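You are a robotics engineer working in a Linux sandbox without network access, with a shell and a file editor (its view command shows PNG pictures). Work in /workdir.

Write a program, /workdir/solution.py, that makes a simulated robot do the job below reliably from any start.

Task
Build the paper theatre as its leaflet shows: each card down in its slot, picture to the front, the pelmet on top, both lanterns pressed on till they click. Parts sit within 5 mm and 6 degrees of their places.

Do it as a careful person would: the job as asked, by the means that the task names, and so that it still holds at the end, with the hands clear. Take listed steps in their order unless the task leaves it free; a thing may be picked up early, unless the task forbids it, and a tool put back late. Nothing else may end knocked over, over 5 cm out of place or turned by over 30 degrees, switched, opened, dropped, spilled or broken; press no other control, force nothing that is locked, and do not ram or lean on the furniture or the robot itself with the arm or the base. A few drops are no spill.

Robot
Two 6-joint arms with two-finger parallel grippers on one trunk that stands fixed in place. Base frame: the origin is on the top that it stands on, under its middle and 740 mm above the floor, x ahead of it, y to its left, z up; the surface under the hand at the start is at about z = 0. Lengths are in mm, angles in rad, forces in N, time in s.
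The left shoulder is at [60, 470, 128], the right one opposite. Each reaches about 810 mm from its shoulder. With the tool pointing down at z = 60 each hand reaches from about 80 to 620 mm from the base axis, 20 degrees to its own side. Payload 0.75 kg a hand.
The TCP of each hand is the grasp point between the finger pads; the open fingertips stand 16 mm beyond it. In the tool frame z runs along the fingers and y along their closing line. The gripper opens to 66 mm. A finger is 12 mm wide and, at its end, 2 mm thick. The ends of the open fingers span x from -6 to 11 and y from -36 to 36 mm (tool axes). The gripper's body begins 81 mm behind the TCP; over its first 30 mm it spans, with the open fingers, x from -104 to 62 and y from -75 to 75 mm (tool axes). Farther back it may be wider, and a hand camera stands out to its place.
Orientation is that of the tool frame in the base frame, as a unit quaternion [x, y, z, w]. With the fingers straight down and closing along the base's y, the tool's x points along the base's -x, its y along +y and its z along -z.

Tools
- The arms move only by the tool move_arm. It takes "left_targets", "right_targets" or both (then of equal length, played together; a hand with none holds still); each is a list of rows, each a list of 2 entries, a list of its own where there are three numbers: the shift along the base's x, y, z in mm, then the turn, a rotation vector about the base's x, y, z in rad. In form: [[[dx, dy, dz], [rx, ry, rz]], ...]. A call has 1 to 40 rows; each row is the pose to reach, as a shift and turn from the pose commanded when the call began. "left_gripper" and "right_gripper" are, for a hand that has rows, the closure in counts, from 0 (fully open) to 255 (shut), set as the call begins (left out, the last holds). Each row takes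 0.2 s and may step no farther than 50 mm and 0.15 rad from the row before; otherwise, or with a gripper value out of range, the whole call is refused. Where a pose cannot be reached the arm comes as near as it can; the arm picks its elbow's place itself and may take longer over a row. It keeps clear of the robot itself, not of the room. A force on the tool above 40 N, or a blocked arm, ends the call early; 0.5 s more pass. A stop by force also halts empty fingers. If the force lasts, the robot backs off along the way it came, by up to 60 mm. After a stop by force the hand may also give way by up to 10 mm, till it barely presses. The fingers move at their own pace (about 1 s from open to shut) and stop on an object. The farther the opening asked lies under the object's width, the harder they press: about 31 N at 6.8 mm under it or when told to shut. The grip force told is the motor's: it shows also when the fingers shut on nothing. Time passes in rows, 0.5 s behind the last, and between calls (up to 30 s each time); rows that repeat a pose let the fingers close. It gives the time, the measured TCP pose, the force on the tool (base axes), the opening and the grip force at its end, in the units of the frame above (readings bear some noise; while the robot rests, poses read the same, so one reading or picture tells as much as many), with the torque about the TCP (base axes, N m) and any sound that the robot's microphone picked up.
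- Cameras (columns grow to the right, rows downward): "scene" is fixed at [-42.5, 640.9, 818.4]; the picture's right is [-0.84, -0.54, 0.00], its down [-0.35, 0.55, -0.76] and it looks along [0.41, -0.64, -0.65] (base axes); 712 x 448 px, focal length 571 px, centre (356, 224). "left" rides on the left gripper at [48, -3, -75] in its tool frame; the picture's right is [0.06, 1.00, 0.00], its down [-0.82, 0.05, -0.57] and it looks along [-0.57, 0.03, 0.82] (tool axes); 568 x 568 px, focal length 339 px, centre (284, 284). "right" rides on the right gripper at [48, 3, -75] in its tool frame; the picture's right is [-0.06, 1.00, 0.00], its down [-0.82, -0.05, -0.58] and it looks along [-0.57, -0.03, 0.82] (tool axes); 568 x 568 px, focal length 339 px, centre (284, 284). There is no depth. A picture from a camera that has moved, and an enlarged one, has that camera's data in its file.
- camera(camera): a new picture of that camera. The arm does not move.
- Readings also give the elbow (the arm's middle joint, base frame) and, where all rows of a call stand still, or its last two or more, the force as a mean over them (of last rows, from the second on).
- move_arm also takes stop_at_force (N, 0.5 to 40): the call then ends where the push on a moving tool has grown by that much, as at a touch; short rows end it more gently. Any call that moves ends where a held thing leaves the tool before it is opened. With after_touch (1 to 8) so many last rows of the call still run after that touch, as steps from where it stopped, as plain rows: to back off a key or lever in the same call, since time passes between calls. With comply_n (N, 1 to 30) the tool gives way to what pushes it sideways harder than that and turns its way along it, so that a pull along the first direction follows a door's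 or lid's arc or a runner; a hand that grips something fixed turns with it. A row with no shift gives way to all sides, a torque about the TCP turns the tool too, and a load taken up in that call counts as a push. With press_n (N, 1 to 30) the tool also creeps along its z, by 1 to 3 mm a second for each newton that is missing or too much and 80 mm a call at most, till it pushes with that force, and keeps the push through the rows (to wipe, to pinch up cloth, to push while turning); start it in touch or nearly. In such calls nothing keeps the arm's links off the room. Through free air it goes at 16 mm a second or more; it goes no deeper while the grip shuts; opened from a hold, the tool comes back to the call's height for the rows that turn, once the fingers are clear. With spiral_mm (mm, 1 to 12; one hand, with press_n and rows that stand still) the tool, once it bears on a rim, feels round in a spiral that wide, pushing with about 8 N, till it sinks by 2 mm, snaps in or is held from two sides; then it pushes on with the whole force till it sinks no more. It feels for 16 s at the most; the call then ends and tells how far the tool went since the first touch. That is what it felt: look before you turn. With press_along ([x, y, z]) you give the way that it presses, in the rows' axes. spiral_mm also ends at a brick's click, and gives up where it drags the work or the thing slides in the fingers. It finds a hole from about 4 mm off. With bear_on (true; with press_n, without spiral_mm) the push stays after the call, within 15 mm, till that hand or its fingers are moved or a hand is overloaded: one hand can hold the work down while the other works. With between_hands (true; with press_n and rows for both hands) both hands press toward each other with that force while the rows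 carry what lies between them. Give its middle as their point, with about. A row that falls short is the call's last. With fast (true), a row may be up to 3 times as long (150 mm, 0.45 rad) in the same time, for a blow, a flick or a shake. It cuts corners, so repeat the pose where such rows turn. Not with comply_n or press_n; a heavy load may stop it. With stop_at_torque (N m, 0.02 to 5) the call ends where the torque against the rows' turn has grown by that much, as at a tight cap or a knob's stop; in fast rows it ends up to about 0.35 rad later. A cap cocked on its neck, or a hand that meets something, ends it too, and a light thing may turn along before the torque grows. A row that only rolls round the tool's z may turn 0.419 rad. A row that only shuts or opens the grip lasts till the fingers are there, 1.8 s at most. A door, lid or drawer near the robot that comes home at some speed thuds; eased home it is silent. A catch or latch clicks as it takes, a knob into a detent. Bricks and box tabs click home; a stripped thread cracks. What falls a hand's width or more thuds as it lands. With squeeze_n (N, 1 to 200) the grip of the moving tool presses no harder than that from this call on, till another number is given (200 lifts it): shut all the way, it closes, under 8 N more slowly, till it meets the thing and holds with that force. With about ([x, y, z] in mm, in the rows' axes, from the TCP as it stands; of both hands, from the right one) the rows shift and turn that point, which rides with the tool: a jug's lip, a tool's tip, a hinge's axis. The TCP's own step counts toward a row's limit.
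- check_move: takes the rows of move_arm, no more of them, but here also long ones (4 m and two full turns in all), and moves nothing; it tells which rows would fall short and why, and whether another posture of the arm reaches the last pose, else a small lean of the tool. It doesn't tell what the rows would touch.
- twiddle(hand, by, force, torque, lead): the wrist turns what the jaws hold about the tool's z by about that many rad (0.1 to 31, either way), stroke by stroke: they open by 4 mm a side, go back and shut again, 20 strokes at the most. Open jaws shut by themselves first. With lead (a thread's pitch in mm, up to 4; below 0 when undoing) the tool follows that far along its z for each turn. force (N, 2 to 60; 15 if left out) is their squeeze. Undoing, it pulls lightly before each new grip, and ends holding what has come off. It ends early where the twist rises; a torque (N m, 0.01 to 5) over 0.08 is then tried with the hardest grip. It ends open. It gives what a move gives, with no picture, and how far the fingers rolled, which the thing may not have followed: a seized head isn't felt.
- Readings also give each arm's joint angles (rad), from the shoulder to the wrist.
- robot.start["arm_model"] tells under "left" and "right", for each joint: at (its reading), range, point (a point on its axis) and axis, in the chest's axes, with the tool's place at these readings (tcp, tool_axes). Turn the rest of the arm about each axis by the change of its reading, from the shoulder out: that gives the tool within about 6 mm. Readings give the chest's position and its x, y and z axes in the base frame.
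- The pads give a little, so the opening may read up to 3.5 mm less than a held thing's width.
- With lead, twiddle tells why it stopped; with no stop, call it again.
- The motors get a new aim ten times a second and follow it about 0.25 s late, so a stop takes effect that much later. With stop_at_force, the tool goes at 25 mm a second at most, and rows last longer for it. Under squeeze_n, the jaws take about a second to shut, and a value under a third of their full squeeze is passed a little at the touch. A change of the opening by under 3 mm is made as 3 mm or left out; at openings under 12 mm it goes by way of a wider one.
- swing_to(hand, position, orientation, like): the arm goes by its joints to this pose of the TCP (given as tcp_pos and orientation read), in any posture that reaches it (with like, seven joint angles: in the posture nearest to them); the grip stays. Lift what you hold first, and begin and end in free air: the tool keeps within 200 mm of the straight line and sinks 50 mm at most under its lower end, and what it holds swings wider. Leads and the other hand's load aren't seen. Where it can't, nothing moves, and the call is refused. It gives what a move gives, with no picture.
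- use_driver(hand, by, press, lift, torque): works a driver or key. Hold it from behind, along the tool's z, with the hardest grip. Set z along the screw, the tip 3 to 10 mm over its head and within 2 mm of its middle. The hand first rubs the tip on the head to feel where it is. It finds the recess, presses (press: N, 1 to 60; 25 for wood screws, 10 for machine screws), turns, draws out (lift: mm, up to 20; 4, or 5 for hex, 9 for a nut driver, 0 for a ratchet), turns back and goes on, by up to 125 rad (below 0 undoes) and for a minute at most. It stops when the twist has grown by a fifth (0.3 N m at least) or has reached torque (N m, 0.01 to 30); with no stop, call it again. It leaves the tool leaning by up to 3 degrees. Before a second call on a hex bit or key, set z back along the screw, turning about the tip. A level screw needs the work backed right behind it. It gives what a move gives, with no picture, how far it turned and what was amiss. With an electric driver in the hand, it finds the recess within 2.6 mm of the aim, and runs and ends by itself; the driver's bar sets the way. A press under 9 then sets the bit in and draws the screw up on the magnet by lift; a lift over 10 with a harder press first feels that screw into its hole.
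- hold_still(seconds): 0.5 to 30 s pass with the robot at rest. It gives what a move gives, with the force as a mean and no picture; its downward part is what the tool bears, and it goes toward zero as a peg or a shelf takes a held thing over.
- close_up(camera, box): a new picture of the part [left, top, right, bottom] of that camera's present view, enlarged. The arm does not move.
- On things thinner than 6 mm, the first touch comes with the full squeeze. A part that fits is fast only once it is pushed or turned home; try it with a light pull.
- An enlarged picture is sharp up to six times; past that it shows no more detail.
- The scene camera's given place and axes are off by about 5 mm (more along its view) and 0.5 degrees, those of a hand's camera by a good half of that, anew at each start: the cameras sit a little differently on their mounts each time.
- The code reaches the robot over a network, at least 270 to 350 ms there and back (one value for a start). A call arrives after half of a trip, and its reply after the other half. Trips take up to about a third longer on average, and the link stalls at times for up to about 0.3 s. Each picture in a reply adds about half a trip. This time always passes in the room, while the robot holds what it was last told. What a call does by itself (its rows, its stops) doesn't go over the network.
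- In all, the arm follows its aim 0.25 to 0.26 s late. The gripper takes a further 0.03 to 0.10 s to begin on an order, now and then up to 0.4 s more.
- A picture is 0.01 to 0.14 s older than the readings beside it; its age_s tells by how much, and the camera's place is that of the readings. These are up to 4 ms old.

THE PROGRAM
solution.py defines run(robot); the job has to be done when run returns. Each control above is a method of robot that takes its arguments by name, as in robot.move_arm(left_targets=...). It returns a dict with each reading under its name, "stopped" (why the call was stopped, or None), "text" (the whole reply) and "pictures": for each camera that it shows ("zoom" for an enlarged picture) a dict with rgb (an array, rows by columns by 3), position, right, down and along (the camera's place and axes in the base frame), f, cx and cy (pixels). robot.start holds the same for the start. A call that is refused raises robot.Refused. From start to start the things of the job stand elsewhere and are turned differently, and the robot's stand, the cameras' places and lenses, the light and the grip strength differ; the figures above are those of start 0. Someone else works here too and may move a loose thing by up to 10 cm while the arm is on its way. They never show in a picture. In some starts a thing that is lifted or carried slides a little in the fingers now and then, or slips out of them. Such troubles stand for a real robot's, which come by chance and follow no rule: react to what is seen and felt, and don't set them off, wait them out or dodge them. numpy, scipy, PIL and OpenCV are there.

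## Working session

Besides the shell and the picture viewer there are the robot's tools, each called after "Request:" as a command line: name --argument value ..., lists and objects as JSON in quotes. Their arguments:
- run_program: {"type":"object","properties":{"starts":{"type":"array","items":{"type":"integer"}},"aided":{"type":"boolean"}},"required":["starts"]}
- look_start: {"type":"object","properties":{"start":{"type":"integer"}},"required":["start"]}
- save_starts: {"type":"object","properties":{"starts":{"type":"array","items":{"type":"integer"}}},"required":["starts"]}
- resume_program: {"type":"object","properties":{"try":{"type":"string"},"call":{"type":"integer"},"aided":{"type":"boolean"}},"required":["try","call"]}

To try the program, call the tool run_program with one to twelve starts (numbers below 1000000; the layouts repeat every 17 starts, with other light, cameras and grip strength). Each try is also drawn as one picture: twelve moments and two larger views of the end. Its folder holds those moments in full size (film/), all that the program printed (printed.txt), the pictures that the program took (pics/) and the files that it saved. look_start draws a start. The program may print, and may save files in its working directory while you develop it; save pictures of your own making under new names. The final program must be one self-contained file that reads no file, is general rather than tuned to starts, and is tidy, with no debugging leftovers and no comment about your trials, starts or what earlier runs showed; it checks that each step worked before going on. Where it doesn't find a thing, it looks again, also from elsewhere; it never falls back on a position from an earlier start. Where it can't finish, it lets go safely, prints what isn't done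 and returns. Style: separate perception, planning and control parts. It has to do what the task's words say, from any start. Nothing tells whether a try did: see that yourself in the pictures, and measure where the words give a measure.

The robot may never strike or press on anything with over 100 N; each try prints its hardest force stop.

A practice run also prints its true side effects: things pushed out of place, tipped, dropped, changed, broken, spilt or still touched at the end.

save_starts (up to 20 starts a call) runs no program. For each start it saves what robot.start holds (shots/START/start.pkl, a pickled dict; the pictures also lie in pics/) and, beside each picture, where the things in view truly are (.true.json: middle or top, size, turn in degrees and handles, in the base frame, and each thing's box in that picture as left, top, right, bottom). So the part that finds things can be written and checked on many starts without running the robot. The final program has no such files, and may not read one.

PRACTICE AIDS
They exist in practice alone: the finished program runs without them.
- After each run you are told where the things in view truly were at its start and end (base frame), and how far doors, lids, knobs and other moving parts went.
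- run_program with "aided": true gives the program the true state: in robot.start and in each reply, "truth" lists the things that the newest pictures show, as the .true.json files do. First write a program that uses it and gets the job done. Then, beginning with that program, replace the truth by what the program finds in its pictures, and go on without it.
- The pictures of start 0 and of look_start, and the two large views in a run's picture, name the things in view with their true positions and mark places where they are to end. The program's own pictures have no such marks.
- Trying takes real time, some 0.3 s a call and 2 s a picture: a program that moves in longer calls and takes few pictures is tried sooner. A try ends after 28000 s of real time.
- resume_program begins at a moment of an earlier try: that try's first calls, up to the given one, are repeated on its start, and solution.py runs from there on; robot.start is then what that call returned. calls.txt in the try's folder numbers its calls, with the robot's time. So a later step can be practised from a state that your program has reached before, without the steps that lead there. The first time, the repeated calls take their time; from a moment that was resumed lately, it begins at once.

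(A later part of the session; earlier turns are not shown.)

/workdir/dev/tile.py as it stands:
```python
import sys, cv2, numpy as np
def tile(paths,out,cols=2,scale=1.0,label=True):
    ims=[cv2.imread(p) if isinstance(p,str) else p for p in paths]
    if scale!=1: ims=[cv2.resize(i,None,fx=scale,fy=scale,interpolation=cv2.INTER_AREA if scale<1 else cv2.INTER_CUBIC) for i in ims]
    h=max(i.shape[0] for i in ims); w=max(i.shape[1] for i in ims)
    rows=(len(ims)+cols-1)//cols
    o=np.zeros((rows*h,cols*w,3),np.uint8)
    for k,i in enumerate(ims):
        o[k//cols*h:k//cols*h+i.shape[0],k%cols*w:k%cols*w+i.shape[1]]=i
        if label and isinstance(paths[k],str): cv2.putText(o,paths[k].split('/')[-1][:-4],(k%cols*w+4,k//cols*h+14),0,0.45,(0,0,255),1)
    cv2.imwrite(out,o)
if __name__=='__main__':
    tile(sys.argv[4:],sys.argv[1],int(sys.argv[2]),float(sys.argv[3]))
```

```bash
cd /workdir && cat src/h_control.py src/i_crew.py
```

```text
# ======================================================================================================
# Control: the arms, their grippers and their cameras
# ======================================================================================================

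PLAY = np.array([0.002, 0.017, 0.007, 0.002, 0.003, 0.002])   # how far friction lets each joint trail its aim
ROW_SHIFT, ROW_TURN, MOST_ROWS = 48.0, 0.14, 40


class Link:
    """The robot and its latest readings."""

    def __init__(self, robot):
        self.robot, self.readings = robot, robot.start

    def call(self, name, **arguments):
        reply = getattr(self.robot, name)(**arguments)
        if 'left_tcp_pos' in reply:
            self.readings = reply
        return reply


def camera_pose(picture):
    axes = np.c_[picture['right'], picture['down'], picture['along']]
    return pose(picture['position'], Rotation.from_matrix(axes).as_matrix())


class Arm:
    """One arm. Its poses are true ones: it makes up for its calibration and for the friction in its joints."""

    def __init__(self, link, side):
        start = link.robot.start
        self.link, self.side = link, side
        self.chain = Chain(start['arm_model'][side], pose(start['chest position']))
        self.lens = View(start['pictures'][side], None)
        self.told_mount = inverse(self.told_tool()) @ camera_pose(start['pictures'][side])
        self.calibration = Calibration(self.chain, self.told_mount)
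        self.aim = self.joints
        self.sag = np.zeros(6)

    def read(self, name):
        return np.array(self.link.readings[f'{self.side}_{name}'])

    def told_tool(self):
        return pose(self.read('tcp_pos'), Rotation.from_quat(self.read('orientation')).as_matrix())

    def joints_for(self, told_tool):
        angles = self.read('joint angles')[self.chain.moving]
        solved = self.chain.solve(told_tool, angles)
        return angles if solved is None else solved

    @property
    def joints(self):
        return self.joints_for(self.told_tool())

    @property
    def tool(self):
        return self.calibration.tool(self.joints)

    @property
    def opening(self):
        return float(self.read('gripper_width'))

    def look(self, points=None):
        """A new view, enlarged to these points if any are given, and the joint angles that it was taken at."""
        if points is None:
            picture = self.link.call('camera', camera=self.side)['pictures'][self.side]
        else:
            pixels = self.lens.pixels(apply(inverse(self.calibration.camera(self.joints)), points))
            half = np.clip(np.ptp(pixels, axis=0).max() / 2, self.lens.size[0] / 10, self.lens.size[0] / 2)
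            middle = np.clip((pixels.min(0) + pixels.max(0)) / 2, half, self.lens.size - half)
            corners = [int(value) for value in np.r_[middle - half, middle + half]]
            picture = self.link.call('close_up', camera=self.side, box=corners)['pictures']['zoom']
        joints = self.joints_for(camera_pose(picture) @ inverse(self.told_mount))
        return View(picture, self.calibration.camera(joints)), joints

    def send(self, aims, **options):
        """Commands these joint aims as rows, cut to the length that a row and a call may have."""
        origin = self.chain.forward(self.aim)
        rows = []
        for aim in aims:
            step = gap(self.chain.forward(self.aim), self.chain.forward(aim))
            count = int(max(np.linalg.norm(step[:3]) / ROW_SHIFT, np.linalg.norm(step[3:]) / ROW_TURN) * 1.1) + 1
            rows += [self.chain.forward(at) for at in np.linspace(self.aim, aim, count + 1)[1:]]
            self.aim = aim
        for first in range(0, len(rows), MOST_ROWS):
            batch = rows[first:first + MOST_ROWS]
            targets = [gap(origin, row).reshape(2, 3).tolist() for row in batch]
            reply = self.link.call('move_arm', **{f'{self.side}_targets': targets}, **options)
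            origin = batch[-1]
            if reply['stopped']:
                self.aim = self.joints
                break
        return reply

    def closure(self, opening):
        return {f'{self.side}_gripper': int(np.clip(round(255 * (1 - opening / FULL_OPENING)), 0, 255))}

    def grip(self, opening, rows=2, **options):
        self.send([self.aim] * rows, **self.closure(opening), **options)

    def drive(self, path, free=True, rest=1, **options):
        """Takes the joints through these angles, leading each by its play. In free air it learns how they sag."""
        joints, aims = self.joints, []
        lead = np.clip((self.aim - joints - self.sag) / PLAY, -1, 1)
        for goal in path:
            before, lead = lead, np.where(np.abs(goal - joints) > 0.0005, np.sign(goal - joints), lead)
            if not aims and np.abs((lead - before) * PLAY).max() > 0.01:
                aims.append(joints + self.sag + lead * PLAY)
            aims.append(goal + self.sag + lead * PLAY)
            joints = goal
        reply = self.send(aims + aims[-1:] * rest, **options)
        if reply['stopped']:
            raise Trouble(f'the {self.side} arm was {reply["stopped"]}')
        if free:
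            self.sag = self.sag + 0.7 * np.where(np.abs(lead) == 1, joints - self.joints, 0)

    def follow(self, tools, step=40.0, **options):
        """Moves the tool through these poses in straight lines."""
        self.drive(straight(self.calibration, self.joints, tools, step), **options)

    def nudge(self, point, shift, rotvec=(0, 0, 0)):
        """Shifts a point that rides with the tool. The wrist follows turns only coarsely, so none is added unasked."""
        command, jacobian = self.chain.jacobian(self.aim)
        at = self.calibration.tool(self.aim) @ pose(point)
        slopes = np.array([gap(at, self.calibration.tool(self.aim + step) @ pose(point))[:3]
                           for step in 1e-3 * np.linalg.inv(jacobian).T]).T * 1e3
        change = np.r_[np.linalg.solve(slopes[:, :3], shift - slopes[:, 3:] @ rotvec), rotvec]
        aim = self.chain.solve(nudged(command, change), self.aim)
        if aim is None:
            raise Trouble(f'the {self.side} arm cannot reach that far')
        rows = list(np.linspace(self.aim, aim, int(np.linalg.norm(shift) / 2.5) + 2)[1:])
        return self.send(rows + [aim])

    def miss(self, tool, point):
        """The shift and turn that would bring the tool, at a point that rides with it, to this pose."""
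        return gap(self.tool @ pose(point), tool @ pose(point))

    def align(self, tool, point, tolerance, tries=9):
        """Edges toward a pose, never upward, till it is within the tolerance. Tells whether it is."""
        for attempt in range(tries + 1):
            miss = self.miss(tool, point)
            miss[2] = min(miss[2], 0)
            askew = np.abs(miss[3:]) > tolerance[3:] * (1 if attempt < tries / 2 else 1.6)
            done = not askew.any() and (np.abs(miss[:3]) <= tolerance[:3]).all()
            note('    align', self.miss(tool, point) * [1, 1, 1, 57, 57, 57])
            if done or attempt == tries:
                return done
            self.nudge(point, 0.8 * miss[:3] * (np.abs(miss[:3]) > tolerance[:3] / 2), miss[3:] * askew)

    def lower(self, point, height, slack=1.0):
        """Lowers a point that rides with the tool to this height, or till it bears on something. Gives its height."""
        start = apply(self.tool, point)
        stride = 0.01 * np.linalg.norm(start[:2] - self.chain.points[0, :2])
        now, command = start[2], start[2]
        while now > height + 0.8 and now - command < 1.5 * slack * stride:
            step = min(stride, now - height + 1)
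            if self.nudge(point, -Z * step)['stopped']:
                break
            now, command = apply(self.tool, point)[2], command - step
            note('    lower', apply(self.tool, point) - np.r_[start[:2], height], now - command, self.read('contact_force'))
        return apply(self.tool, point)[2]
# ======================================================================================================
# The job: both arms together, and getting to know the table
# ======================================================================================================

SURVEY_VIEWS = 7
LOOKOUTS = [('right', 290, -110), ('left', 290, 110), ('right', 330, -330), ('left', 330, 330)]


def note(*words):
    pass


class Crew:
    """Both arms, and what they know of the table."""

    def __init__(self, robot):
        link = Link(robot)
        self.arms = {side: Arm(link, side) for side in ARM_SIGN}
        self.world = World()

    def other(self, arm):
        return self.arms['left' if arm.side == 'right' else 'right']

    def arm_beside(self, where):
        return self.arms['left' if where[1, 3] > self.world.stage.pose[1, 3] else 'right']

    def hiders(self, viewer, *without):
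        """What may stand in this arm's line of sight."""
        other = self.other(viewer)
        parts = [thing.solid for thing in self.world.things if thing.board is not None and thing not in without]
        return parts + [TRUNK] + finger_solids(viewer.tool, viewer.opening) + hand_solids(other.tool, other.opening)

    def rise(self, arm):
        high = raised(arm.tool, self.world.ceiling())
        if high[2, 3] - arm.tool[2, 3] > 15:
            arm.follow([shifted(arm.tool, Z * 15), high], step=25, free=False)

    def park(self, arm):
        parked = pose([280, ARM_SIGN[arm.side] * 480, 290], np.c_[-X, Y, -Z])
        self.travel(arm, posture(arm.calibration, parked), make_way=False, rest=0)

    def travel(self, arm, goal, opening=FULL_OPENING, make_way=True, rest=4):
        """Takes an empty hand over everything to this posture; the other arm makes way if it must."""
        path, other = route(self.world, arm.calibration, arm.joints, goal), self.other(arm)
        passed = np.vstack([arm_points(arm.calibration, joints) for joints in path[::2] + [goal]])
        if make_way and not apart(passed, arm_points(other.calibration, other.joints)):
            self.park(other)
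        arm.sag = np.zeros(6)
        arm.drive(path, rest=rest, **arm.closure(opening))
        if np.abs(arm.joints - goal).max() > 0.15:
            raise Trouble(f'the {arm.side} arm did not get where it was sent')


class Survey:
    """Finds the stage, learns the arms' errors from it, and finds the racks."""

    def __init__(self, crew):
        self.crew, self.world = crew, crew.world

    def discover_stage(self):
        for side, x, y in LOOKOUTS:
            arm, near = self.crew.arms[side], placement(x, y, 0, STAGE_TOP)
            tool = looking(arm.calibration, near[:3, 3], 35 * ARM_SIGN[side], 68, 430, 8)
            self.crew.travel(arm, posture(arm.calibration, tool))
            found = discover_stage(arm.look()[0], near)
            if found is not None:
                return level(found)
        raise Trouble('the stage is nowhere in sight')

    def calibrate(self, arm, stage):
        """Learns the arm's errors from views of the stage. Gives the stage's pose as this arm has it."""
        calibration, sightings, mounted = arm.calibration, [], False
        for goal in survey_postures(self.world, calibration, ARM_SIGN[arm.side], stage):
            self.crew.travel(arm, goal)
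            view, joints = arm.look()
            mounted = mounted or calibration.learn_mount(view, arm.opening)
            view.camera = calibration.camera(joints)
            seen = sight_stage(view, stage, finger_solids(arm.tool, arm.opening)) if mounted else None
            if seen is None:
                note('not seen', mounted)
                continue
            sightings.append((joints, *seen))
            stage, misfits = calibration.learn_arm(sightings, stage)
            if len(sightings) == SURVEY_VIEWS:
                note('calibrate', arm.side, stage[:3, 3], misfits)
                return stage
        raise Trouble(f'the {arm.side} camera does not see the stage well enough')

    def find_racks(self):
        racks = {}
        for side, aside in (('left', 240), ('right', -240), ('left', 400), ('right', -400)):
            arm, near = self.crew.arms[side], self.world.stage.pose @ pose([20, aside, RACK_TOP - STAGE_TOP])
            goal = next(vantages(self.world, arm.calibration, RACK.rim.moved(near), []), None)
            if goal is None:
                continue
            self.crew.travel(arm, goal)
            view = arm.look()[0]
            found, share, number = max([(*find_board(view, rack_edges(number), near, 160, 21), number)
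                                        for number in {0, 1} - set(racks)], key=lambda entry: entry[1])
            note('rack', number, found[:3, 3], share)
            if share > 0.5:
                racks[number] = Thing(RACK, level(found, RACK_TOP))
            if len(racks) == 2:
                return racks
        raise Trouble('the racks are not in sight')

    def carry_out(self):
        world, right, left = self.world, self.crew.arms['right'], self.crew.arms['left']
        self.crew.park(left)
        stage = self.calibrate(right, self.discover_stage())
        stage_for_left = self.calibrate(left, stage)
        left.calibration.base = stage @ inverse(stage_for_left) @ left.calibration.base
        world.stage = Thing(STAGE, stage)
        world.things.append(world.stage)
        racks = self.find_racks()
        world.cards = [Thing(card, pose([*slot, 0]), racks[rack]) for card, rack, slot, _ in CARD_STEPS]
        world.pelmet = Thing(PELMET, pose([*PELMET_SLOT, 0]), racks[1])
        world.things += [racks[0], racks[1], *world.cards, world.pelmet]
        world.surveyed = True
```

```bash
cd /workdir && cat src/j_job.py; cat dev/build.py dev/devtail.py dev/lib.py dev/pv.py
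```

```text
# ======================================================================================================
# The job: taking each part to its place
# ======================================================================================================

ATTEMPTS = 7


class Errand:
    """One arm takes a part to its place on the stage, while the other arm's camera watches."""

    def __init__(self, crew, part, place):
        self.crew, self.world, self.part, self.kind, self.place = crew, crew.world, part, part.kind, place
        self.stage = self.world.stage.pose    # as the carrying arm has it
        self.tie = np.eye(4)                  # from the watching arm's world to the carrying arm's
        self.transfer = plan_transfer(self.world, {side: arm.calibration for side, arm in crew.arms.items()}, part, self.goal)
        self.arm = crew.arms[self.transfer.side]
        self.viewer = crew.other(self.arm)
        note('plan', self.kind.name, self.arm.side, 'tilt', np.degrees(np.arccos(-self.transfer.hold[2, 2])), self.transfer.height)

    @property
    def goal(self):
        return self.stage @ self.place

    @property
    def held(self):
        return self.arm.tool @ self.transfer.hold

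    def tool_over_goal(self, gap_under):
        """The tool's pose with the part this far short of entering."""
        return self.transfer.tool(shifted(self.goal, Z * (TAB_DEPTH + gap_under)))

    def vantage(self):
        hover = self.tool_over_goal(HOVER)
        hiders = self.world.solids(self.part, self.world.stage) + hand_solids(hover, self.kind.thickness)
        edges = self.kind.edges.moved(hover @ self.transfer.hold)
        for joints in vantages(self.world, self.viewer.calibration, edges, hiders, self.transfer.placing):
            return joints
        raise Trouble(f'the place of the {self.kind.name} cannot be watched')

    def take(self):
        arm, transfer = self.arm, self.transfer
        taking = transfer.tool(self.part.pose)
        self.crew.travel(arm, posture(arm.calibration, raised(taking, self.world.ceiling())), self.kind.opening + 5, rest=1)
        above = shifted(taking, Z * (self.part.solid.corners[:, 2].max() - apply(taking, FINGERTIP)[2] + 12))
        arm.follow([above])
        arm.align(above, FINGERTIP, spread([2, 3, 9], 2), 3)
        arm.follow([shifted(taking, Z * 3)], step=12)
        arm.align(taking, FINGERTIP, spread([1.2, 2, 1.5], 1.5), 5)
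        arm.grip(0, 3)
        note('gripped', arm.opening, arm.miss(taking, FINGERTIP) * [1, 1, 1, 57, 57, 57])
        if arm.opening < self.kind.thickness - 2.2:
            raise Trouble(f'the {self.kind.name} is not in its rack')
        slide = gap(np.eye(4), inverse(self.held) @ self.part.pose)
        transfer.hold = transfer.hold @ twist(slide * [0, 1, 1, 1, 0, 0])
        arm.follow([shifted(arm.tool, Z * 18)], step=6, free=False, rest=0)
        self.world.things.remove(self.part)

    def watch(self):
        """An enlarged view of the part in the hand."""
        view = self.viewer.look(apply(self.held, self.kind.solid.corners) + 22 * unit(self.kind.solid.corners - self.kind.solid.corners.mean(0)))[0]
        view.camera = self.tie @ view.camera
        return view

    def see_stage(self, arm, reach=5):
        hiders = self.crew.hiders(arm) + [self.kind.solid.moved(self.held)]
        return find_stage(arm.look()[0], self.world.stage.pose, self.world.cards_on_stage(), hiders, reach)

    def see_hold(self):
        hold, share = find_held(self.watch(), self.kind, self.arm.tool, self.transfer.hold, self.crew.hiders(self.viewer))
        note('  held', gap(np.eye(4), inverse(self.transfer.hold) @ hold) * [1, 1, 1, 57, 57, 57], share)
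        if share < 0.4:
            raise Trouble(f'the {self.kind.name} is not seen in the hand')
        self.transfer.hold = hold

    def measure(self):
        """Finds the stage with both cameras, and the part in the hand."""
        own, watched = self.see_stage(self.arm), self.see_stage(self.viewer)
        if own is None or watched is None:
            raise Trouble('the stage is not seen')
        self.stage, self.tie = own, own @ inverse(watched)
        self.world.stage.local = level(own)
        self.see_hold()

    def enter(self):
        """Lowers the part into its place. Tells whether it went in."""
        arm, foot = self.arm, apply(self.transfer.hold, -Z * TAB_DEPTH)
        arm.follow([self.tool_over_goal(HOVER + 3)], step=5)
        yaw_deg = min(1.0, np.degrees(0.5 / self.kind.tab * 2))
        arm.align(self.tool_over_goal(HOVER), foot, spread([0.5, 0.8, 2], [min(1.0, 1.5 * yaw_deg), 0.9, yaw_deg]))
        bottom = self.goal[2, 3] - TAB_DEPTH
        if arm.lower(foot, bottom + TAB_DEPTH - 5) > bottom + TAB_DEPTH - 3:
            return False
        arm.lower(foot, bottom + 0.5)
        self.see_hold()
        off = gap(self.goal, self.held)
        note('  home', off * [1, 1, 1, 57, 57, 57])
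        return off[2] + np.linalg.norm(off[3:5]) * self.kind.tab / 2 < TAB_DEPTH / 2

    def let_go(self):
        self.arm.grip(self.kind.opening)
        self.part.board, self.part.local = self.world.stage, self.place
        self.world.things.append(self.part)
        self.crew.rise(self.arm)

    def check(self):
        view = self.viewer.look(apply(self.goal, self.kind.solid.corners) + 22 * unit(self.kind.solid.corners - self.kind.solid.corners.mean(0)))[0]
        view.camera = self.tie @ view.camera
        found, share = find_standing(view, self.kind, self.goal, self.crew.hiders(self.viewer, self.part))
        note('placed', self.kind.name, gap(self.goal, found) * [1, 1, 1, 57, 57, 57], share)

    def carry_out(self):
        crew, arm, viewer, transfer, start = self.crew, self.arm, self.viewer, self.transfer, self.part.pose
        vantage = self.vantage()
        if apart(arm_points(viewer.calibration, vantage), transfer.taking):
            crew.travel(viewer, vantage, rest=0)
        elif not apart(arm_points(viewer.calibration, viewer.joints), np.r_[transfer.taking, transfer.placing]):
            crew.park(viewer)
        self.take()
        arm.follow([transfer.aloft(start), transfer.aloft(self.goal)], step=30, rest=2)
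        if np.abs(viewer.joints - vantage).max() > 0.15:
            crew.travel(viewer, vantage, make_way=False, rest=0)
        self.see_stage(arm)
        for _ in range(ATTEMPTS):
            arm.follow([self.tool_over_goal(HOVER + 14)], step=15, rest=3)
            self.measure()
            if self.enter():
                break
            arm.follow([self.tool_over_goal(HOVER + 24)], step=8, free=False, rest=0)
        else:
            raise Trouble(f'the {self.kind.name} does not go in')
        self.let_go()
        self.check()


class Builder:
    def __init__(self, robot):
        self.crew = Crew(robot)
        self.world = self.crew.world

    def build(self):
        Survey(self.crew).carry_out()
        for part, (_, _, _, slot) in zip(self.world.cards, CARD_STEPS):
            Errand(self.crew, part, pose([*slot, 0])).carry_out()
        self.crew.arms['left'].look()


def run(robot):
    Builder(robot).build()
"""python3 dev/build.py [final] [extra.py] [runs/X:call]: concatenates src/*.py into solution.py
(final: without note() lines and wrapper; runs/X:call replays that log's first calls, for resume_program)"""
import glob, re, sys
parts=[open(f).read().strip('\n') for f in sorted(glob.glob('/workdir/src/*.py'))]
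text='\n\n\n'.join(parts)+'\n'
if 'final' in sys.argv:
    text=text.replace('def note(*words):\n    pass\n\n\n','')
    text=''.join(l for l in text.splitlines(True) if not re.match(r'\s*note\(',l))
else:
    for f in sys.argv[1:]:
        if ':' in f: text+='\n_RESUME = (%r, %s)\n'%('/workdir/'+f.split(':')[0],f.split(':')[1])
        else: text+='\n\n'+open(f).read()
    text+=open('/workdir/dev/devtail.py').read()
compile(text,'solution.py','exec')
open('/workdir/solution.py','w').write(text)
print(len(text.splitlines()),'lines')


# ---------------------------------------------------------------- development wrapper
import pickle as _pickle, traceback as _traceback
np.set_printoptions(precision=2, suppress=True, linewidth=200)
_LOG, _NOTES = [], []
_RESUME = globals().get('_RESUME')
_HOOK = '_after' in globals()


def note(*words):
    _NOTES.append(f'[{len(_LOG)}] ' + ' '.join(f'{w:.2f}' if isinstance(w, (float, np.floating)) else str(w) for w in words))


def _strip(reply):
    reply = dict(reply)
    if reply.get('pictures'):
        reply['pictures'] = {k: {**p, 'rgb': cv2.imencode('.png', p['rgb'])[1]} for k, p in reply['pictures'].items()}
    return reply


def _dress(reply):
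    reply = dict(reply)
    if reply.get('pictures'):
        reply['pictures'] = {k: {**p, 'rgb': cv2.imdecode(p['rgb'], 1)} for k, p in reply['pictures'].items()}
    return reply


class _EndOfLog(BaseException):
    pass


class _Recorder:
    def __init__(self, robot, resume=None):
        self._robot, self._old = robot, []
        self.Refused = robot.Refused if robot else _EndOfLog
        if resume:
            start, log = _pickle.load(open(resume[0] + '/log.pkl', 'rb'))
            self.start, self._old = _dress(start), log[:resume[1]]
        else:
            self.start = robot.start

    def __getattr__(self, name):
        def call(**arguments):
            if len(_LOG) < len(self._old):
                entry = self._old[len(_LOG)]
                assert entry[0] == name, (len(_LOG), entry[0], name)
                for key in ('left_targets', 'right_targets'):
                    assert (key in arguments) == (key in entry[1]), (len(_LOG), key)
                    if key in arguments and np.abs(np.array(arguments[key][-1]) - entry[1][key][-1]).max() > 0.3:
                        note('REPLAY DIFFERS', np.ravel(np.array(arguments[key][-1]) - entry[1][key][-1]))
                _LOG.append(entry)
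                return _dress(entry[2])
            if self._robot is None or globals().pop('_HOOK', None):
                raise _EndOfLog()
            reply = getattr(self._robot, name)(**arguments)
            _LOG.append((name, arguments, _strip(reply)))
            return reply
        return call


_run = run


def run(robot):
    recorder = _Recorder(robot, _RESUME)
    try:
        try:
            _run(recorder)
        except _EndOfLog as end:
            frames = {frame.f_code.co_name: frame.f_locals for frame, _ in _traceback.walk_tb(end.__traceback__)}
            _after(frames['build']['self'], frames)
    except BaseException:
        print(_traceback.format_exc()[-700:])
    finally:
        _pickle.dump((_strip(recorder.start), _LOG), open('log.pkl', 'wb'))
        open('notes.txt', 'w').write('\n'.join(_NOTES) + '\n')
import glob, pickle, sys, json, os
sys.path.insert(0,'/workdir/dev')
for _f in sorted(glob.glob('/workdir/src/*.py')): exec(compile(open(_f).read(),_f,'exec'))
from tile import tile
np.set_printoptions(precision=2,suppress=True,linewidth=170)
def told(p): return pose(p['position'],Rotation.from_matrix(np.c_[p['right'],p['down'],p['along']]).as_matrix())
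def reading(last,h): return pose(last[h+'_tcp_pos'],Rotation.from_quat(last[h+'_orientation']).as_matrix())
def draw(view,px,k=1,col=(0,255,0),im=None,gain=1.3):
    if im is None: im=cv2.resize(np.clip(view.rgb*gain,0,255).astype(np.uint8)[:,:,::-1],None,fx=k,fy=k,interpolation=cv2.INTER_CUBIC).copy()
    for u,v in px:
        if abs(u)<5000 and abs(v)<5000: cv2.circle(im,(int((u*k-.5)*16),int((v*k-.5)*16)),14,col,-1,cv2.LINE_AA,4)
    return im
def show(im,name='view/a.png'): cv2.imwrite(name,im[:,:,::-1])
_note=note
exec(open('/workdir/dev/devtail.py').read())
def replay(run_dir,upto=10**6):
    """Runs the current sources against a log, as far as it goes. Gives the Builder."""
    _LOG.clear(); _NOTES.clear()
    b=Builder(_Recorder(None,(run_dir,upto)))
    try: b.build()
    except _EndOfLog: pass
    return b
def logged(run_dir):
    st,L=pickle.load(open(run_dir+'/log.pkl','rb')); return st,L
def picture(L,i): return list(_dress(L[i-1][2])['pictures'].values())[0]
def attempt(run_dir,upto=10**6):
    """Like replay, but also survives a Trouble."""
    _LOG.clear(); _NOTES.clear()
    b=Builder(_Recorder(None,(run_dir,upto)))
    try: b.build()
    except _EndOfLog: pass
    except Exception:
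        import traceback; print(traceback.format_exc()[-500:]); b.tb=sys.exc_info()[2]
    return b
def frame_of(b,name):
    tb=b.tb
    while tb:
        if tb.tb_frame.f_code.co_name==name: return tb.tb_frame.f_locals
        tb=tb.tb_next
"""python3 dev/pv.py run cols scale call...: tiles logged pictures (turned upright) into view/a.png"""
import sys,pickle,cv2,numpy as np
st,L=pickle.load(open(sys.argv[1]+'/log.pkl','rb')); cols=int(sys.argv[2]); k=float(sys.argv[3]); ims=[]
for i in map(int,sys.argv[4:]):
    p=list(L[i-1][2]['pictures'].values())[0]; im=cv2.imdecode(p['rgb'],1)[:,:,::-1]
    if p['down'][2]>0: im=im[::-1,::-1]
    im=cv2.resize(np.clip(im*1.25,0,255).astype(np.uint8),(int(568*k),)*2,interpolation=cv2.INTER_AREA); cv2.putText(im,str(i),(4,16),0,.55,(0,255,0),1); ims.append(im)
ims+=[ims[0]*0]*(-len(ims)%cols)
cv2.imwrite('view/a.png',np.vstack([np.hstack(ims[i:i+cols]) for i in range(0,len(ims),cols)]))
```

```bash
cd /workdir && python3 dev/build.py && ls runs
```

```text
1412 lines
002_start1
003_start12
004_start12
005_start10
005_start12
006_start12
007_start12
008_start12
009_start12
010_start12
011_start12
012_start12
013_start12
014_start12
```

Request:
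run_program --starts '[12]'

```text
start 12: the program ran to its end; ended at 992 s after 588 calls; force stops 1, the hardest at 45 N; side effects: pt curtain a is still touched; picture: runs/015_start12/film.png
truly, at the start (base frame, mm): flower bed card middle [234.0, 128.0, 21.0], turned -90.0 degrees; goose card middle [284.0, 58.0, 37.0], turned -90.0 degrees; owl card middle [284.0, 198.0, 40.0], turned -90.0 degrees; cake card middle [284.0, 128.0, 45.0], turned -90.0 degrees; hills card middle [339.0, 128.0, 37.0], turned -90.0 degrees; night sky card middle [406.0, 128.0, 69.0], turned -90.0 degrees; blossom tree card middle [337.0, -278.0, 57.0], turned -90.0 degrees; blossom tree card middle [341.0, -418.0, 57.0], turned -90.0 degrees; fir tree card middle [337.0, -348.0, 60.0], turned -90.0 degrees; fir tree card middle [402.0, -423.0, 60.0], turned -90.0 degrees; curtain card middle [402.0, -351.0, 71.0], turned -90.0 degrees; curtain card middle [406.0, -265.0, 71.0], turned -90.0 degrees; red pelmet middle [284.0, -348.0, 25.0], turned -90.0 degrees; yellow lantern middle [244.0, -270.0, 27.0], turned -101.0 degrees; yellow lantern middle [244.0, -376.0, 27.0], turned -86.0 degrees; spacer strip middle [362.0, 450.0, 15.0], turned -90.0 degrees
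truly, at the end (base frame, mm): flower bed card middle [266.0, -111.0, 27.0], turned -90.0 degrees; goose card middle [290.0, -87.0, 43.0], turned -90.0 degrees; owl card middle [290.0, -136.0, 46.0], turned -90.0 degrees; cake card middle [314.0, -112.0, 51.0], turned -90.0 degrees; hills card middle [339.0, -112.0, 43.0], turned -90.0 degrees; night sky card middle [365.0, -111.0, 75.0], turned -90.0 degrees; blossom tree card middle [292.0, -42.0, 63.0], turned -90.0 degrees; blossom tree card middle [290.0, -182.0, 63.0], turned -90.0 degrees; fir tree card middle [314.0, -62.0, 66.0], turned -90.0 degrees; fir tree card middle [314.0, -162.0, 66.0], turned -90.0 degrees; curtain card middle [243.0, -34.0, 100.0], turned -90.0 degrees; curtain card middle [406.0, -265.0, 71.0], turned -90.0 degrees; red pelmet middle [284.0, -348.0, 25.0], turned -90.0 degrees; yellow lantern middle [244.0, -270.0, 27.0], turned -101.0 degrees; yellow lantern middle [244.0, -376.0, 27.0], turned -86.0 degrees; theatre stage middle [302.0, -112.0, 15.0], turned -90.0 degrees
Traceback (most recent call last):
  File "solution.py", line 1404, in run
    _run(recorder)
    ~~~~^^^^^^^^^^
  File "solution.py", line 1335, in run
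    Builder(robot).build()
    ~~~~~~~~~~~~~~~~~~~~^^
  File "solution.py", line 1330, in build
    Errand(self.crew, part, pose([*slot, 0])).carry_out()
    ~~~~~~~~~~~~~~~~~~~~~~~~~~~~~~~~~~~~~~~~~~~~~~~~~~~^^
  File "solution.py", line 1312, in carry_out
    self.measure()
    ~~~~~~~~~~~~^^
  File "solution.py", line 1266, in measure
    raise Trouble('the stage is not seen')
<run_path>.Trouble: the stage is not seen
```

View /workdir/runs/015_start12/film.png

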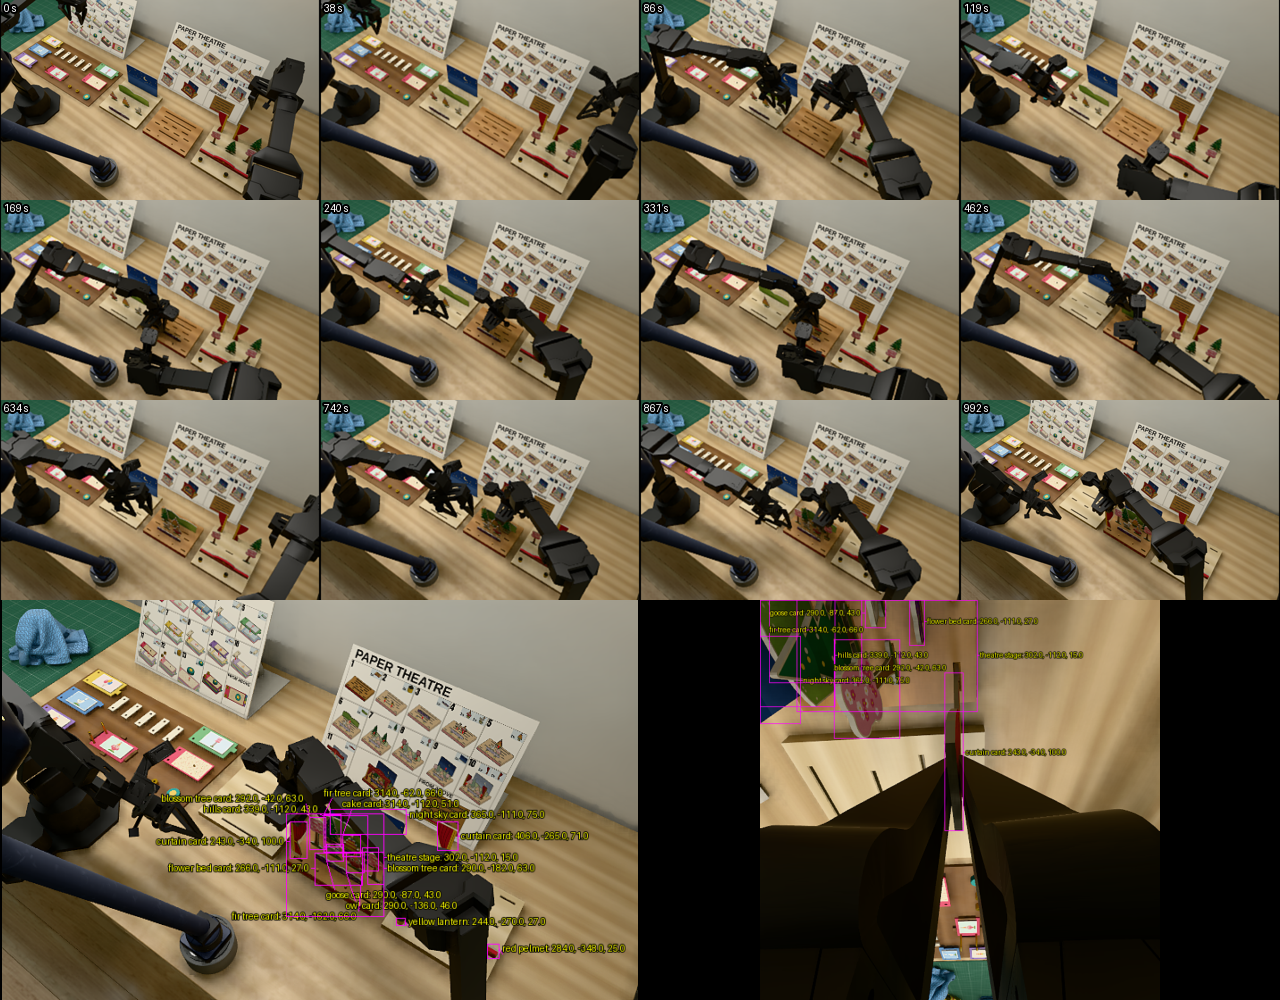

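```bash
cd /workdir && grep -v -e align -e lower runs/015_start12/notes.txt | cut -c1-130; grep -n -i "stop" runs/015_start12/calls.txt | head
```

```text
[17] calibrate right [ 295.55 -102.95   22.  ] [2.8  1.5  2.41 1.5  0.72 1.63 1.63]
[33] calibrate left [ 286.02 -115.39   22.  ] [5.95 1.37 4.89 2.38 3.73 2.45 3.21]
[35] rack 0 [310.28 135.81  16.59] 0.86
[37] rack 1 [ 318.05 -340.79   16.22] 0.82
[48] gripped 2.00 [-1.82 -1.85  2.81 -0.41 -0.34  0.04]
[51]   stage [ 0.1  -0.57  0.65 -0.05  0.05  0.08] 0.96 158
[53]   stage [ 0.23 -0.66  0.46 -0.12  0.04  0.  ] 0.92 134
[54]   stage [ 0.69 -0.28 -0.57  0.14  0.31 -0.05] 0.78 208
[55]   held [ 0.   -1.02 -0.63 -0.19  0.    0.  ] 0.89
[70]   held [ 0.   -0.15  0.32 -0.1   0.    0.  ] 0.94
[70]   home [ 1.46 -1.68  0.47 -0.16  0.11  0.42]
[73] plan goose right tilt 24.00 75.70
[78] gripped 2.20 [ 0.01  0.7   1.31  0.03 -0.06 -0.06]
[82]   stage [ 0.6  -1.38 -0.43  0.04 -0.02  0.38] 0.84 159
[84]   stage [ 0.42 -1.63 -0.04  0.04 -0.03  0.36] 0.95 148
[85]   stage [ 2.08 -2.45 -0.98 -0.05 -0.01  0.39] 0.81 248
[86]   held [ 0.   -0.89  0.54  0.81  0.    0.  ] 0.91
[99]   stage [ 0.13  0.06 -0.05  0.04 -0.03  0.01] 0.95 143
[100]   stage [ 1.65 -0.76 -1.01 -0.03  0.02  0.02] 0.81 249
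[101]   held [ 0.    0.34  0.33 -0.25  0.    0.  ] 0.93
[115]   stage [ 0.79  0.58 -0.01  0.01 -0.04 -0.13] 0.96 141
[116]   stage [ 2.21  0.24 -0.79 -0.08  0.08 -0.1 ] 0.81 248
[117]   held [ 0.   -0.14 -0.29 -0.08  0.    0.  ] 0.92
[128]   stage [ 0.24  0.49 -0.24  0.03 -0.07 -0.06] 0.96 148
[129]   stage [ 2.06 -0.05 -1.12  0.01  0.03  0.06] 0.79 248
[130]   held [ 0.   -0.8  -2.25  0.17  0.    0.  ] 0.85
[145]   stage [ 0.12 -0.2  -0.18  0.03 -0.06 -0.02] 0.96 142
[146]   stage [ 1.67 -0.82 -0.73 -0.03 -0.01  0.08] 0.80 245
[147]   held [ 0.    0.75  2.38 -0.19  0.    0.  ] 0.93
[154]   held [ 0.    0.29  0.57 -0.07  0.    0.  ] 0.76
[154]   home [-0.7   0.6   1.57  0.13 -0.07 -0.14]
[157] placed goose [-0.01 -0.32  0.49  0.57  1.06 -0.02] 0.86
[157] plan owl left tilt 40.00 118.40
[164] gripped 2.70 [-0.42 -0.52 -0.89 -0.43  0.17 -0.37]
[167]   stage [ 1.03  0.36  0.88 -0.06 -0.04  0.07] 0.69 111
[169]   stage [ 0.36  0.17  0.87 -0.08 -0.07  0.09] 0.80 137
[170]   stage [ 0.97  0.27 -0.54  0.07  0.19 -0.1 ] 0.81 188
[171]   held [ 0.   -0.33 -1.34  0.47  0.    0.  ] 0.67
[178]   stage [ 0.09  0.05  0.73 -0.15 -0.11 -0.02] 0.83 142
[179]   stage [ 0.66  0.29 -0.66  0.07  0.23 -0.2 ] 0.82 195
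[180]   held [ 0.   -0.01 -0.09 -0.25  0.    0.  ] 0.64
[186]   held [0.   0.55 1.56 1.39 0.   0.  ] 0.71
[186]   home [ 0.05  1.33  2.45  1.02 -0.14 -0.1 ]
[189] placed owl [-0.02  0.46  1.02 -0.11  0.78  0.01] 0.81
[189] plan cake left tilt 32.00 113.70
[198] gripped 2.70 [-1.54 -1.55  2.28 -0.22 -0.03  0.53]
[201]   stage [ 0.31  0.43  0.7  -0.07 -0.05 -0.01] 0.72 139
[203]   stage [-0.17 -0.07  0.45 -0.07 -0.05 -0.06] 0.81 148
[204]   stage [ 0.28  0.4  -0.43  0.06  0.13 -0.15] 0.91 215
[205]   held [ 0.   -0.18 -2.07  0.29  0.    0.  ] 0.82
[215]   stage [ 0.21  0.11  0.4  -0.1  -0.1  -0.02] 0.82 152
[216]   stage [ 0.79  0.54 -0.61 -0.02  0.2  -0.08] 0.87 223
[217]   held [ 0.   -0.12 -0.13  0.01  0.    0.  ] 0.78
[223]   held [ 0.   -1.21  1.55 -0.59  0.    0.  ] 0.71
[223]   home [-0.15 -0.63  2.13 -0.71 -0.21  0.23]
[226] placed cake [-0.    0.04 -0.    0.06 -0.11  0.  ] 0.87
[226] plan hills left tilt 32.00 124.50
[239] gripped 2.20 [-0.81 -1.    1.36  0.39 -0.1   0.42]
[242]   stage [ 0.41  2.28  0.28 -0.01 -0.01  0.03] 0.61 129
[244]   stage [-0.1  -0.11 -0.02 -0.05 -0.01  0.06] 0.91 142
[245]   stage [-0.26 -0.06 -0.23  0.05  0.04 -0.09] 0.56 171
[246]   held [ 0.   -0.49 -2.03 -0.11  0.    0.  ] 0.87
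[256]   stage [-0.13  0.13  0.06 -0.11 -0.01 -0.07] 0.96 143
[257]   stage [-0.14  0.03 -0.53  0.01  0.12 -0.16] 0.63 171
[258]   held [ 0.    0.1   0.21 -0.24  0.    0.  ] 0.76
[273]   held [ 0.   -0.01  1.99  0.75  0.    0.  ] 0.71
[273]   home [ 0.93 -0.34  1.13  0.59  0.05  0.15]
[276] placed hills [ 0.   -0.63  1.5   0.15  2.66 -0.01] 1.00
[276] plan fir tree right tilt 0.00 144.50
[284] gripped 2.40 [-0.01  0.86  0.86  0.08 -0.21 -0.2 ]
[287]   stage [ 0.27  0.21 -0.75 -0.04  0.    0.09] 0.81 117
[289]   stage [ 0.04  0.16 -0.32 -0.04 -0.03  0.06] 0.88 89
[290]   stage [ 0.88 -0.1  -1.12  0.13  0.14  0.11] 0.79 129
[291]   held [ 0.    0.68  0.99 -0.11  0.    0.  ] 0.94
[303]   stage [ 0.09 -0.17 -0.13 -0.01 -0.02 -0.03] 0.90 90
[304]   stage [ 0.93 -0.21 -0.91  0.01  0.13 -0.04] 0.80 129
[305]   held [ 0.   -1.06 -1.05 -0.56  0.    0.  ] 0.94
[315]   stage [ 0.06  0.02 -0.47 -0.01 -0.08 -0.  ] 0.87 101
[316]   stage [ 1.   -0.04 -1.24  0.06  0.13  0.02] 0.81 129
[317]   held [ 0.   -1.51  1.36 -1.11  0.    0.  ] 0.95
[329]   stage [-0.29  0.17 -0.29 -0.04 -0.04  0.04] 0.89 96
[330]   stage [ 0.92 -0.03 -1.34  0.08  0.08  0.02] 0.83 129
[331]   held [ 0.    0.14 -0.34 -0.24  0.    0.  ] 0.96
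[342]   stage [ 0.17  0.08 -0.36 -0.04 -0.06 -0.03] 0.89 95
[343]   stage [ 1.   -0.08 -1.    0.02  0.14 -0.04] 0.78 129
[344]   held [ 0.   -1.83 -0.5  -1.18  0.    0.  ] 0.98
[357]   held [0.   0.47 0.57 0.13 0.   0.  ] 0.96
[357]   home [-0.9   0.65  1.48  0.86 -0.21 -0.29]
[360] placed fir tree [ 0.    0.39  0.54  0.05 -0.01  0.01] 0.97
[360] plan fir tree right tilt 0.00 175.80
[368] gripped 2.20 [ 0.39 -0.71  0.46 -0.03 -0.43 -0.43]
[371]   stage [ 0.36  0.07  0.2  -0.03  0.   -0.12] 0.59 141
[373]   stage [ 0.02 -0.19 -0.31 -0.03 -0.04 -0.15] 0.59 103
[374]   stage [ 0.87  0.35 -0.36 -0.03  0.07 -0.21] 0.79 92
[375]   held [0.   0.79 1.75 0.78 0.   0.  ] 0.78
[383]   stage [ 0.19 -0.06  0.    0.02 -0.04 -0.03] 0.64 102
[384]   stage [ 0.67  0.51 -0.51 -0.02  0.08 -0.07] 0.81 91
[385]   held [ 0.   -1.87  0.23 -1.93  0.    0.  ] 0.97
[394]   stage [-0.35 -0.04  0.09 -0.02 -0.06  0.05] 0.60 102
[395]   stage [ 0.5   0.51 -0.51 -0.02  0.06 -0.02] 0.80 92
[396]   held [ 0.   -1.4  -0.44 -0.89  0.    0.  ] 0.99
[405]   stage [ 0.37  0.03  0.1  -0.03 -0.09 -0.04] 0.64 108
[406]   stage [ 1.18  0.84 -0.27 -0.04  0.07 -0.05] 0.79 92
[407]   held [ 0.   -2.79  0.58 -2.09  0.    0.  ] 0.95
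[417]   stage [-0.16  0.02 -0.2  -0.03 -0.07  0.  ] 0.74 101
[418]   stage [ 0.83  0.88 -0.3  -0.03  0.09  0.03] 0.79 92
[419]   held [ 0.   -2.12 -0.36 -1.28  0.    0.  ] 0.98
[434]   stage [-0.01  0.27 -0.13 -0.02 -0.05  0.02] 0.75 91
[435]   stage [ 0.75  0.73 -0.17 -0.03  0.1   0.04] 0.80 91
[436]   held [ 0.   -1.49  0.12 -1.41  0.    0.  ] 0.98
[446]   stage [ 0.09  0.   -0.05 -0.03 -0.1   0.  ] 0.78 93
[447]   stage [ 0.74  0.42 -0.06 -0.05  0.1   0.01] 0.80 91
[448]   held [ 0.   -0.13 -0.17 -0.34  0.    0.  ] 0.98
[455]   held [ 0.   -1.64  0.38 -1.28  0.    0.  ] 0.99
[455]   home [-0.36  0.21  1.34 -1.24 -0.13 -0.07]
[458] placed fir tree [ 0.01 -0.17  0.21  0.07 -0.05  0.  ] 0.99
[458] plan blossom tree right tilt 0.00 155.80
[464] gripped 2.40 [ 1.25  0.7   1.57  0.08 -0.27 -0.26]
[467]   stage [-0.14  0.16  0.2  -0.05  0.03  0.06] 0.68 95
[469]   stage [-0.06  0.12 -0.25 -0.02  0.01  0.11] 0.61 66
[470]   stage [ 1.16 -0.25 -0.72 -0.02  0.1   0.16] 0.78 111
[471]   held [0.   0.11 0.84 0.09 0.   0.  ] 0.87
[484]   held [ 0.   -0.68 -0.88 -0.86  0.    0.  ] 0.73
[484]   home [ 0.52  0.13  0.19 -0.36 -0.16  0.35]
[487] placed blossom tree [-0.02  0.44  0.24  0.04  2.66 -0.  ] 0.91
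[487] plan blossom tree right tilt 0.00 155.80
[494] gripped 2.20 [ 0.42 -0.79 -0.69 -0.05 -0.09 -0.26]
[497]   stage [ 0.33  0.15  0.24 -0.02 -0.01 -0.03] 0.69 114
[499]   stage [ 0.31 -0.01  0.35  0.   -0.06 -0.04] 0.67 88
[500]   stage [ 1.39  0.25 -0.21  0.03  0.02  0.07] 0.78 78
[501]   held [0.   0.18 1.33 0.02 0.   0.  ] 0.86
[514]   stage [ 0.02 -0.05  0.06  0.01 -0.06  0.  ] 0.68 91
[515]   stage [ 1.06  0.43 -0.36 -0.01  0.04  0.04] 0.74 78
[516]   held [ 0.   -0.96 -0.04  0.03  0.    0.  ] 0.77
[524]   held [ 0.   -0.2  -0.12 -0.7   0.    0.  ] 0.83
[524]   home [-0.44 -0.51  1.08 -0.75  0.2   0.06]
[527] placed blossom tree [ 0.01 -1.33  0.42  0.2  -0.33 -0.01] 0.89
[527] plan night sky left tilt 40.00 155.80
[537] gripped 2.00 [-0.06  0.17  1.08  0.74  1.17 -1.02]
[540]   stage [ 0.96  0.67  0.04 -0.    0.    0.12] 0.74 42
[542]   stage [ 0.4   3.94  0.73 -0.06  0.14  0.62] 0.76 45
[543]   stage [-0.12  0.17 -0.32 -0.03  0.    0.05] 0.52 63
[544]   held [ 0.    1.54 -0.19 -0.89  0.    0.  ] 0.75
[560]   stage [ 0.26 -0.51  0.39 -0.01  0.09 -0.35] 0.77 30
[561]   stage [-0.46 -3.93 -0.34 -0.04 -0.01 -0.6 ] 0.55 64
[562]   held [ 0.   -0.97 -0.46 -0.03  0.    0.  ] 0.97
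[573]   held [ 0.    0.79 -0.01  0.41  0.    0.  ] 0.93
[573]   home [ 2.06 -0.49  0.2  -0.09 -0.42 -0.01]
[576] placed night sky [ 0.03 -0.86 -0.5   0.23  3.19 -0.03] 0.88
[576] plan left curtain right tilt 8.00 174.00
[582] gripped 2.20 [-0.15  0.54  0.99  0.26 -0.3  -0.06]
[585]   stage [-0.09 -4.24 -0.17 -0.01  0.01 -0.6 ] 0.39 38
[588]   stage [ 1.69 -6.07 -0.56  0.01  0.08 -0.48] 0.87 83
```

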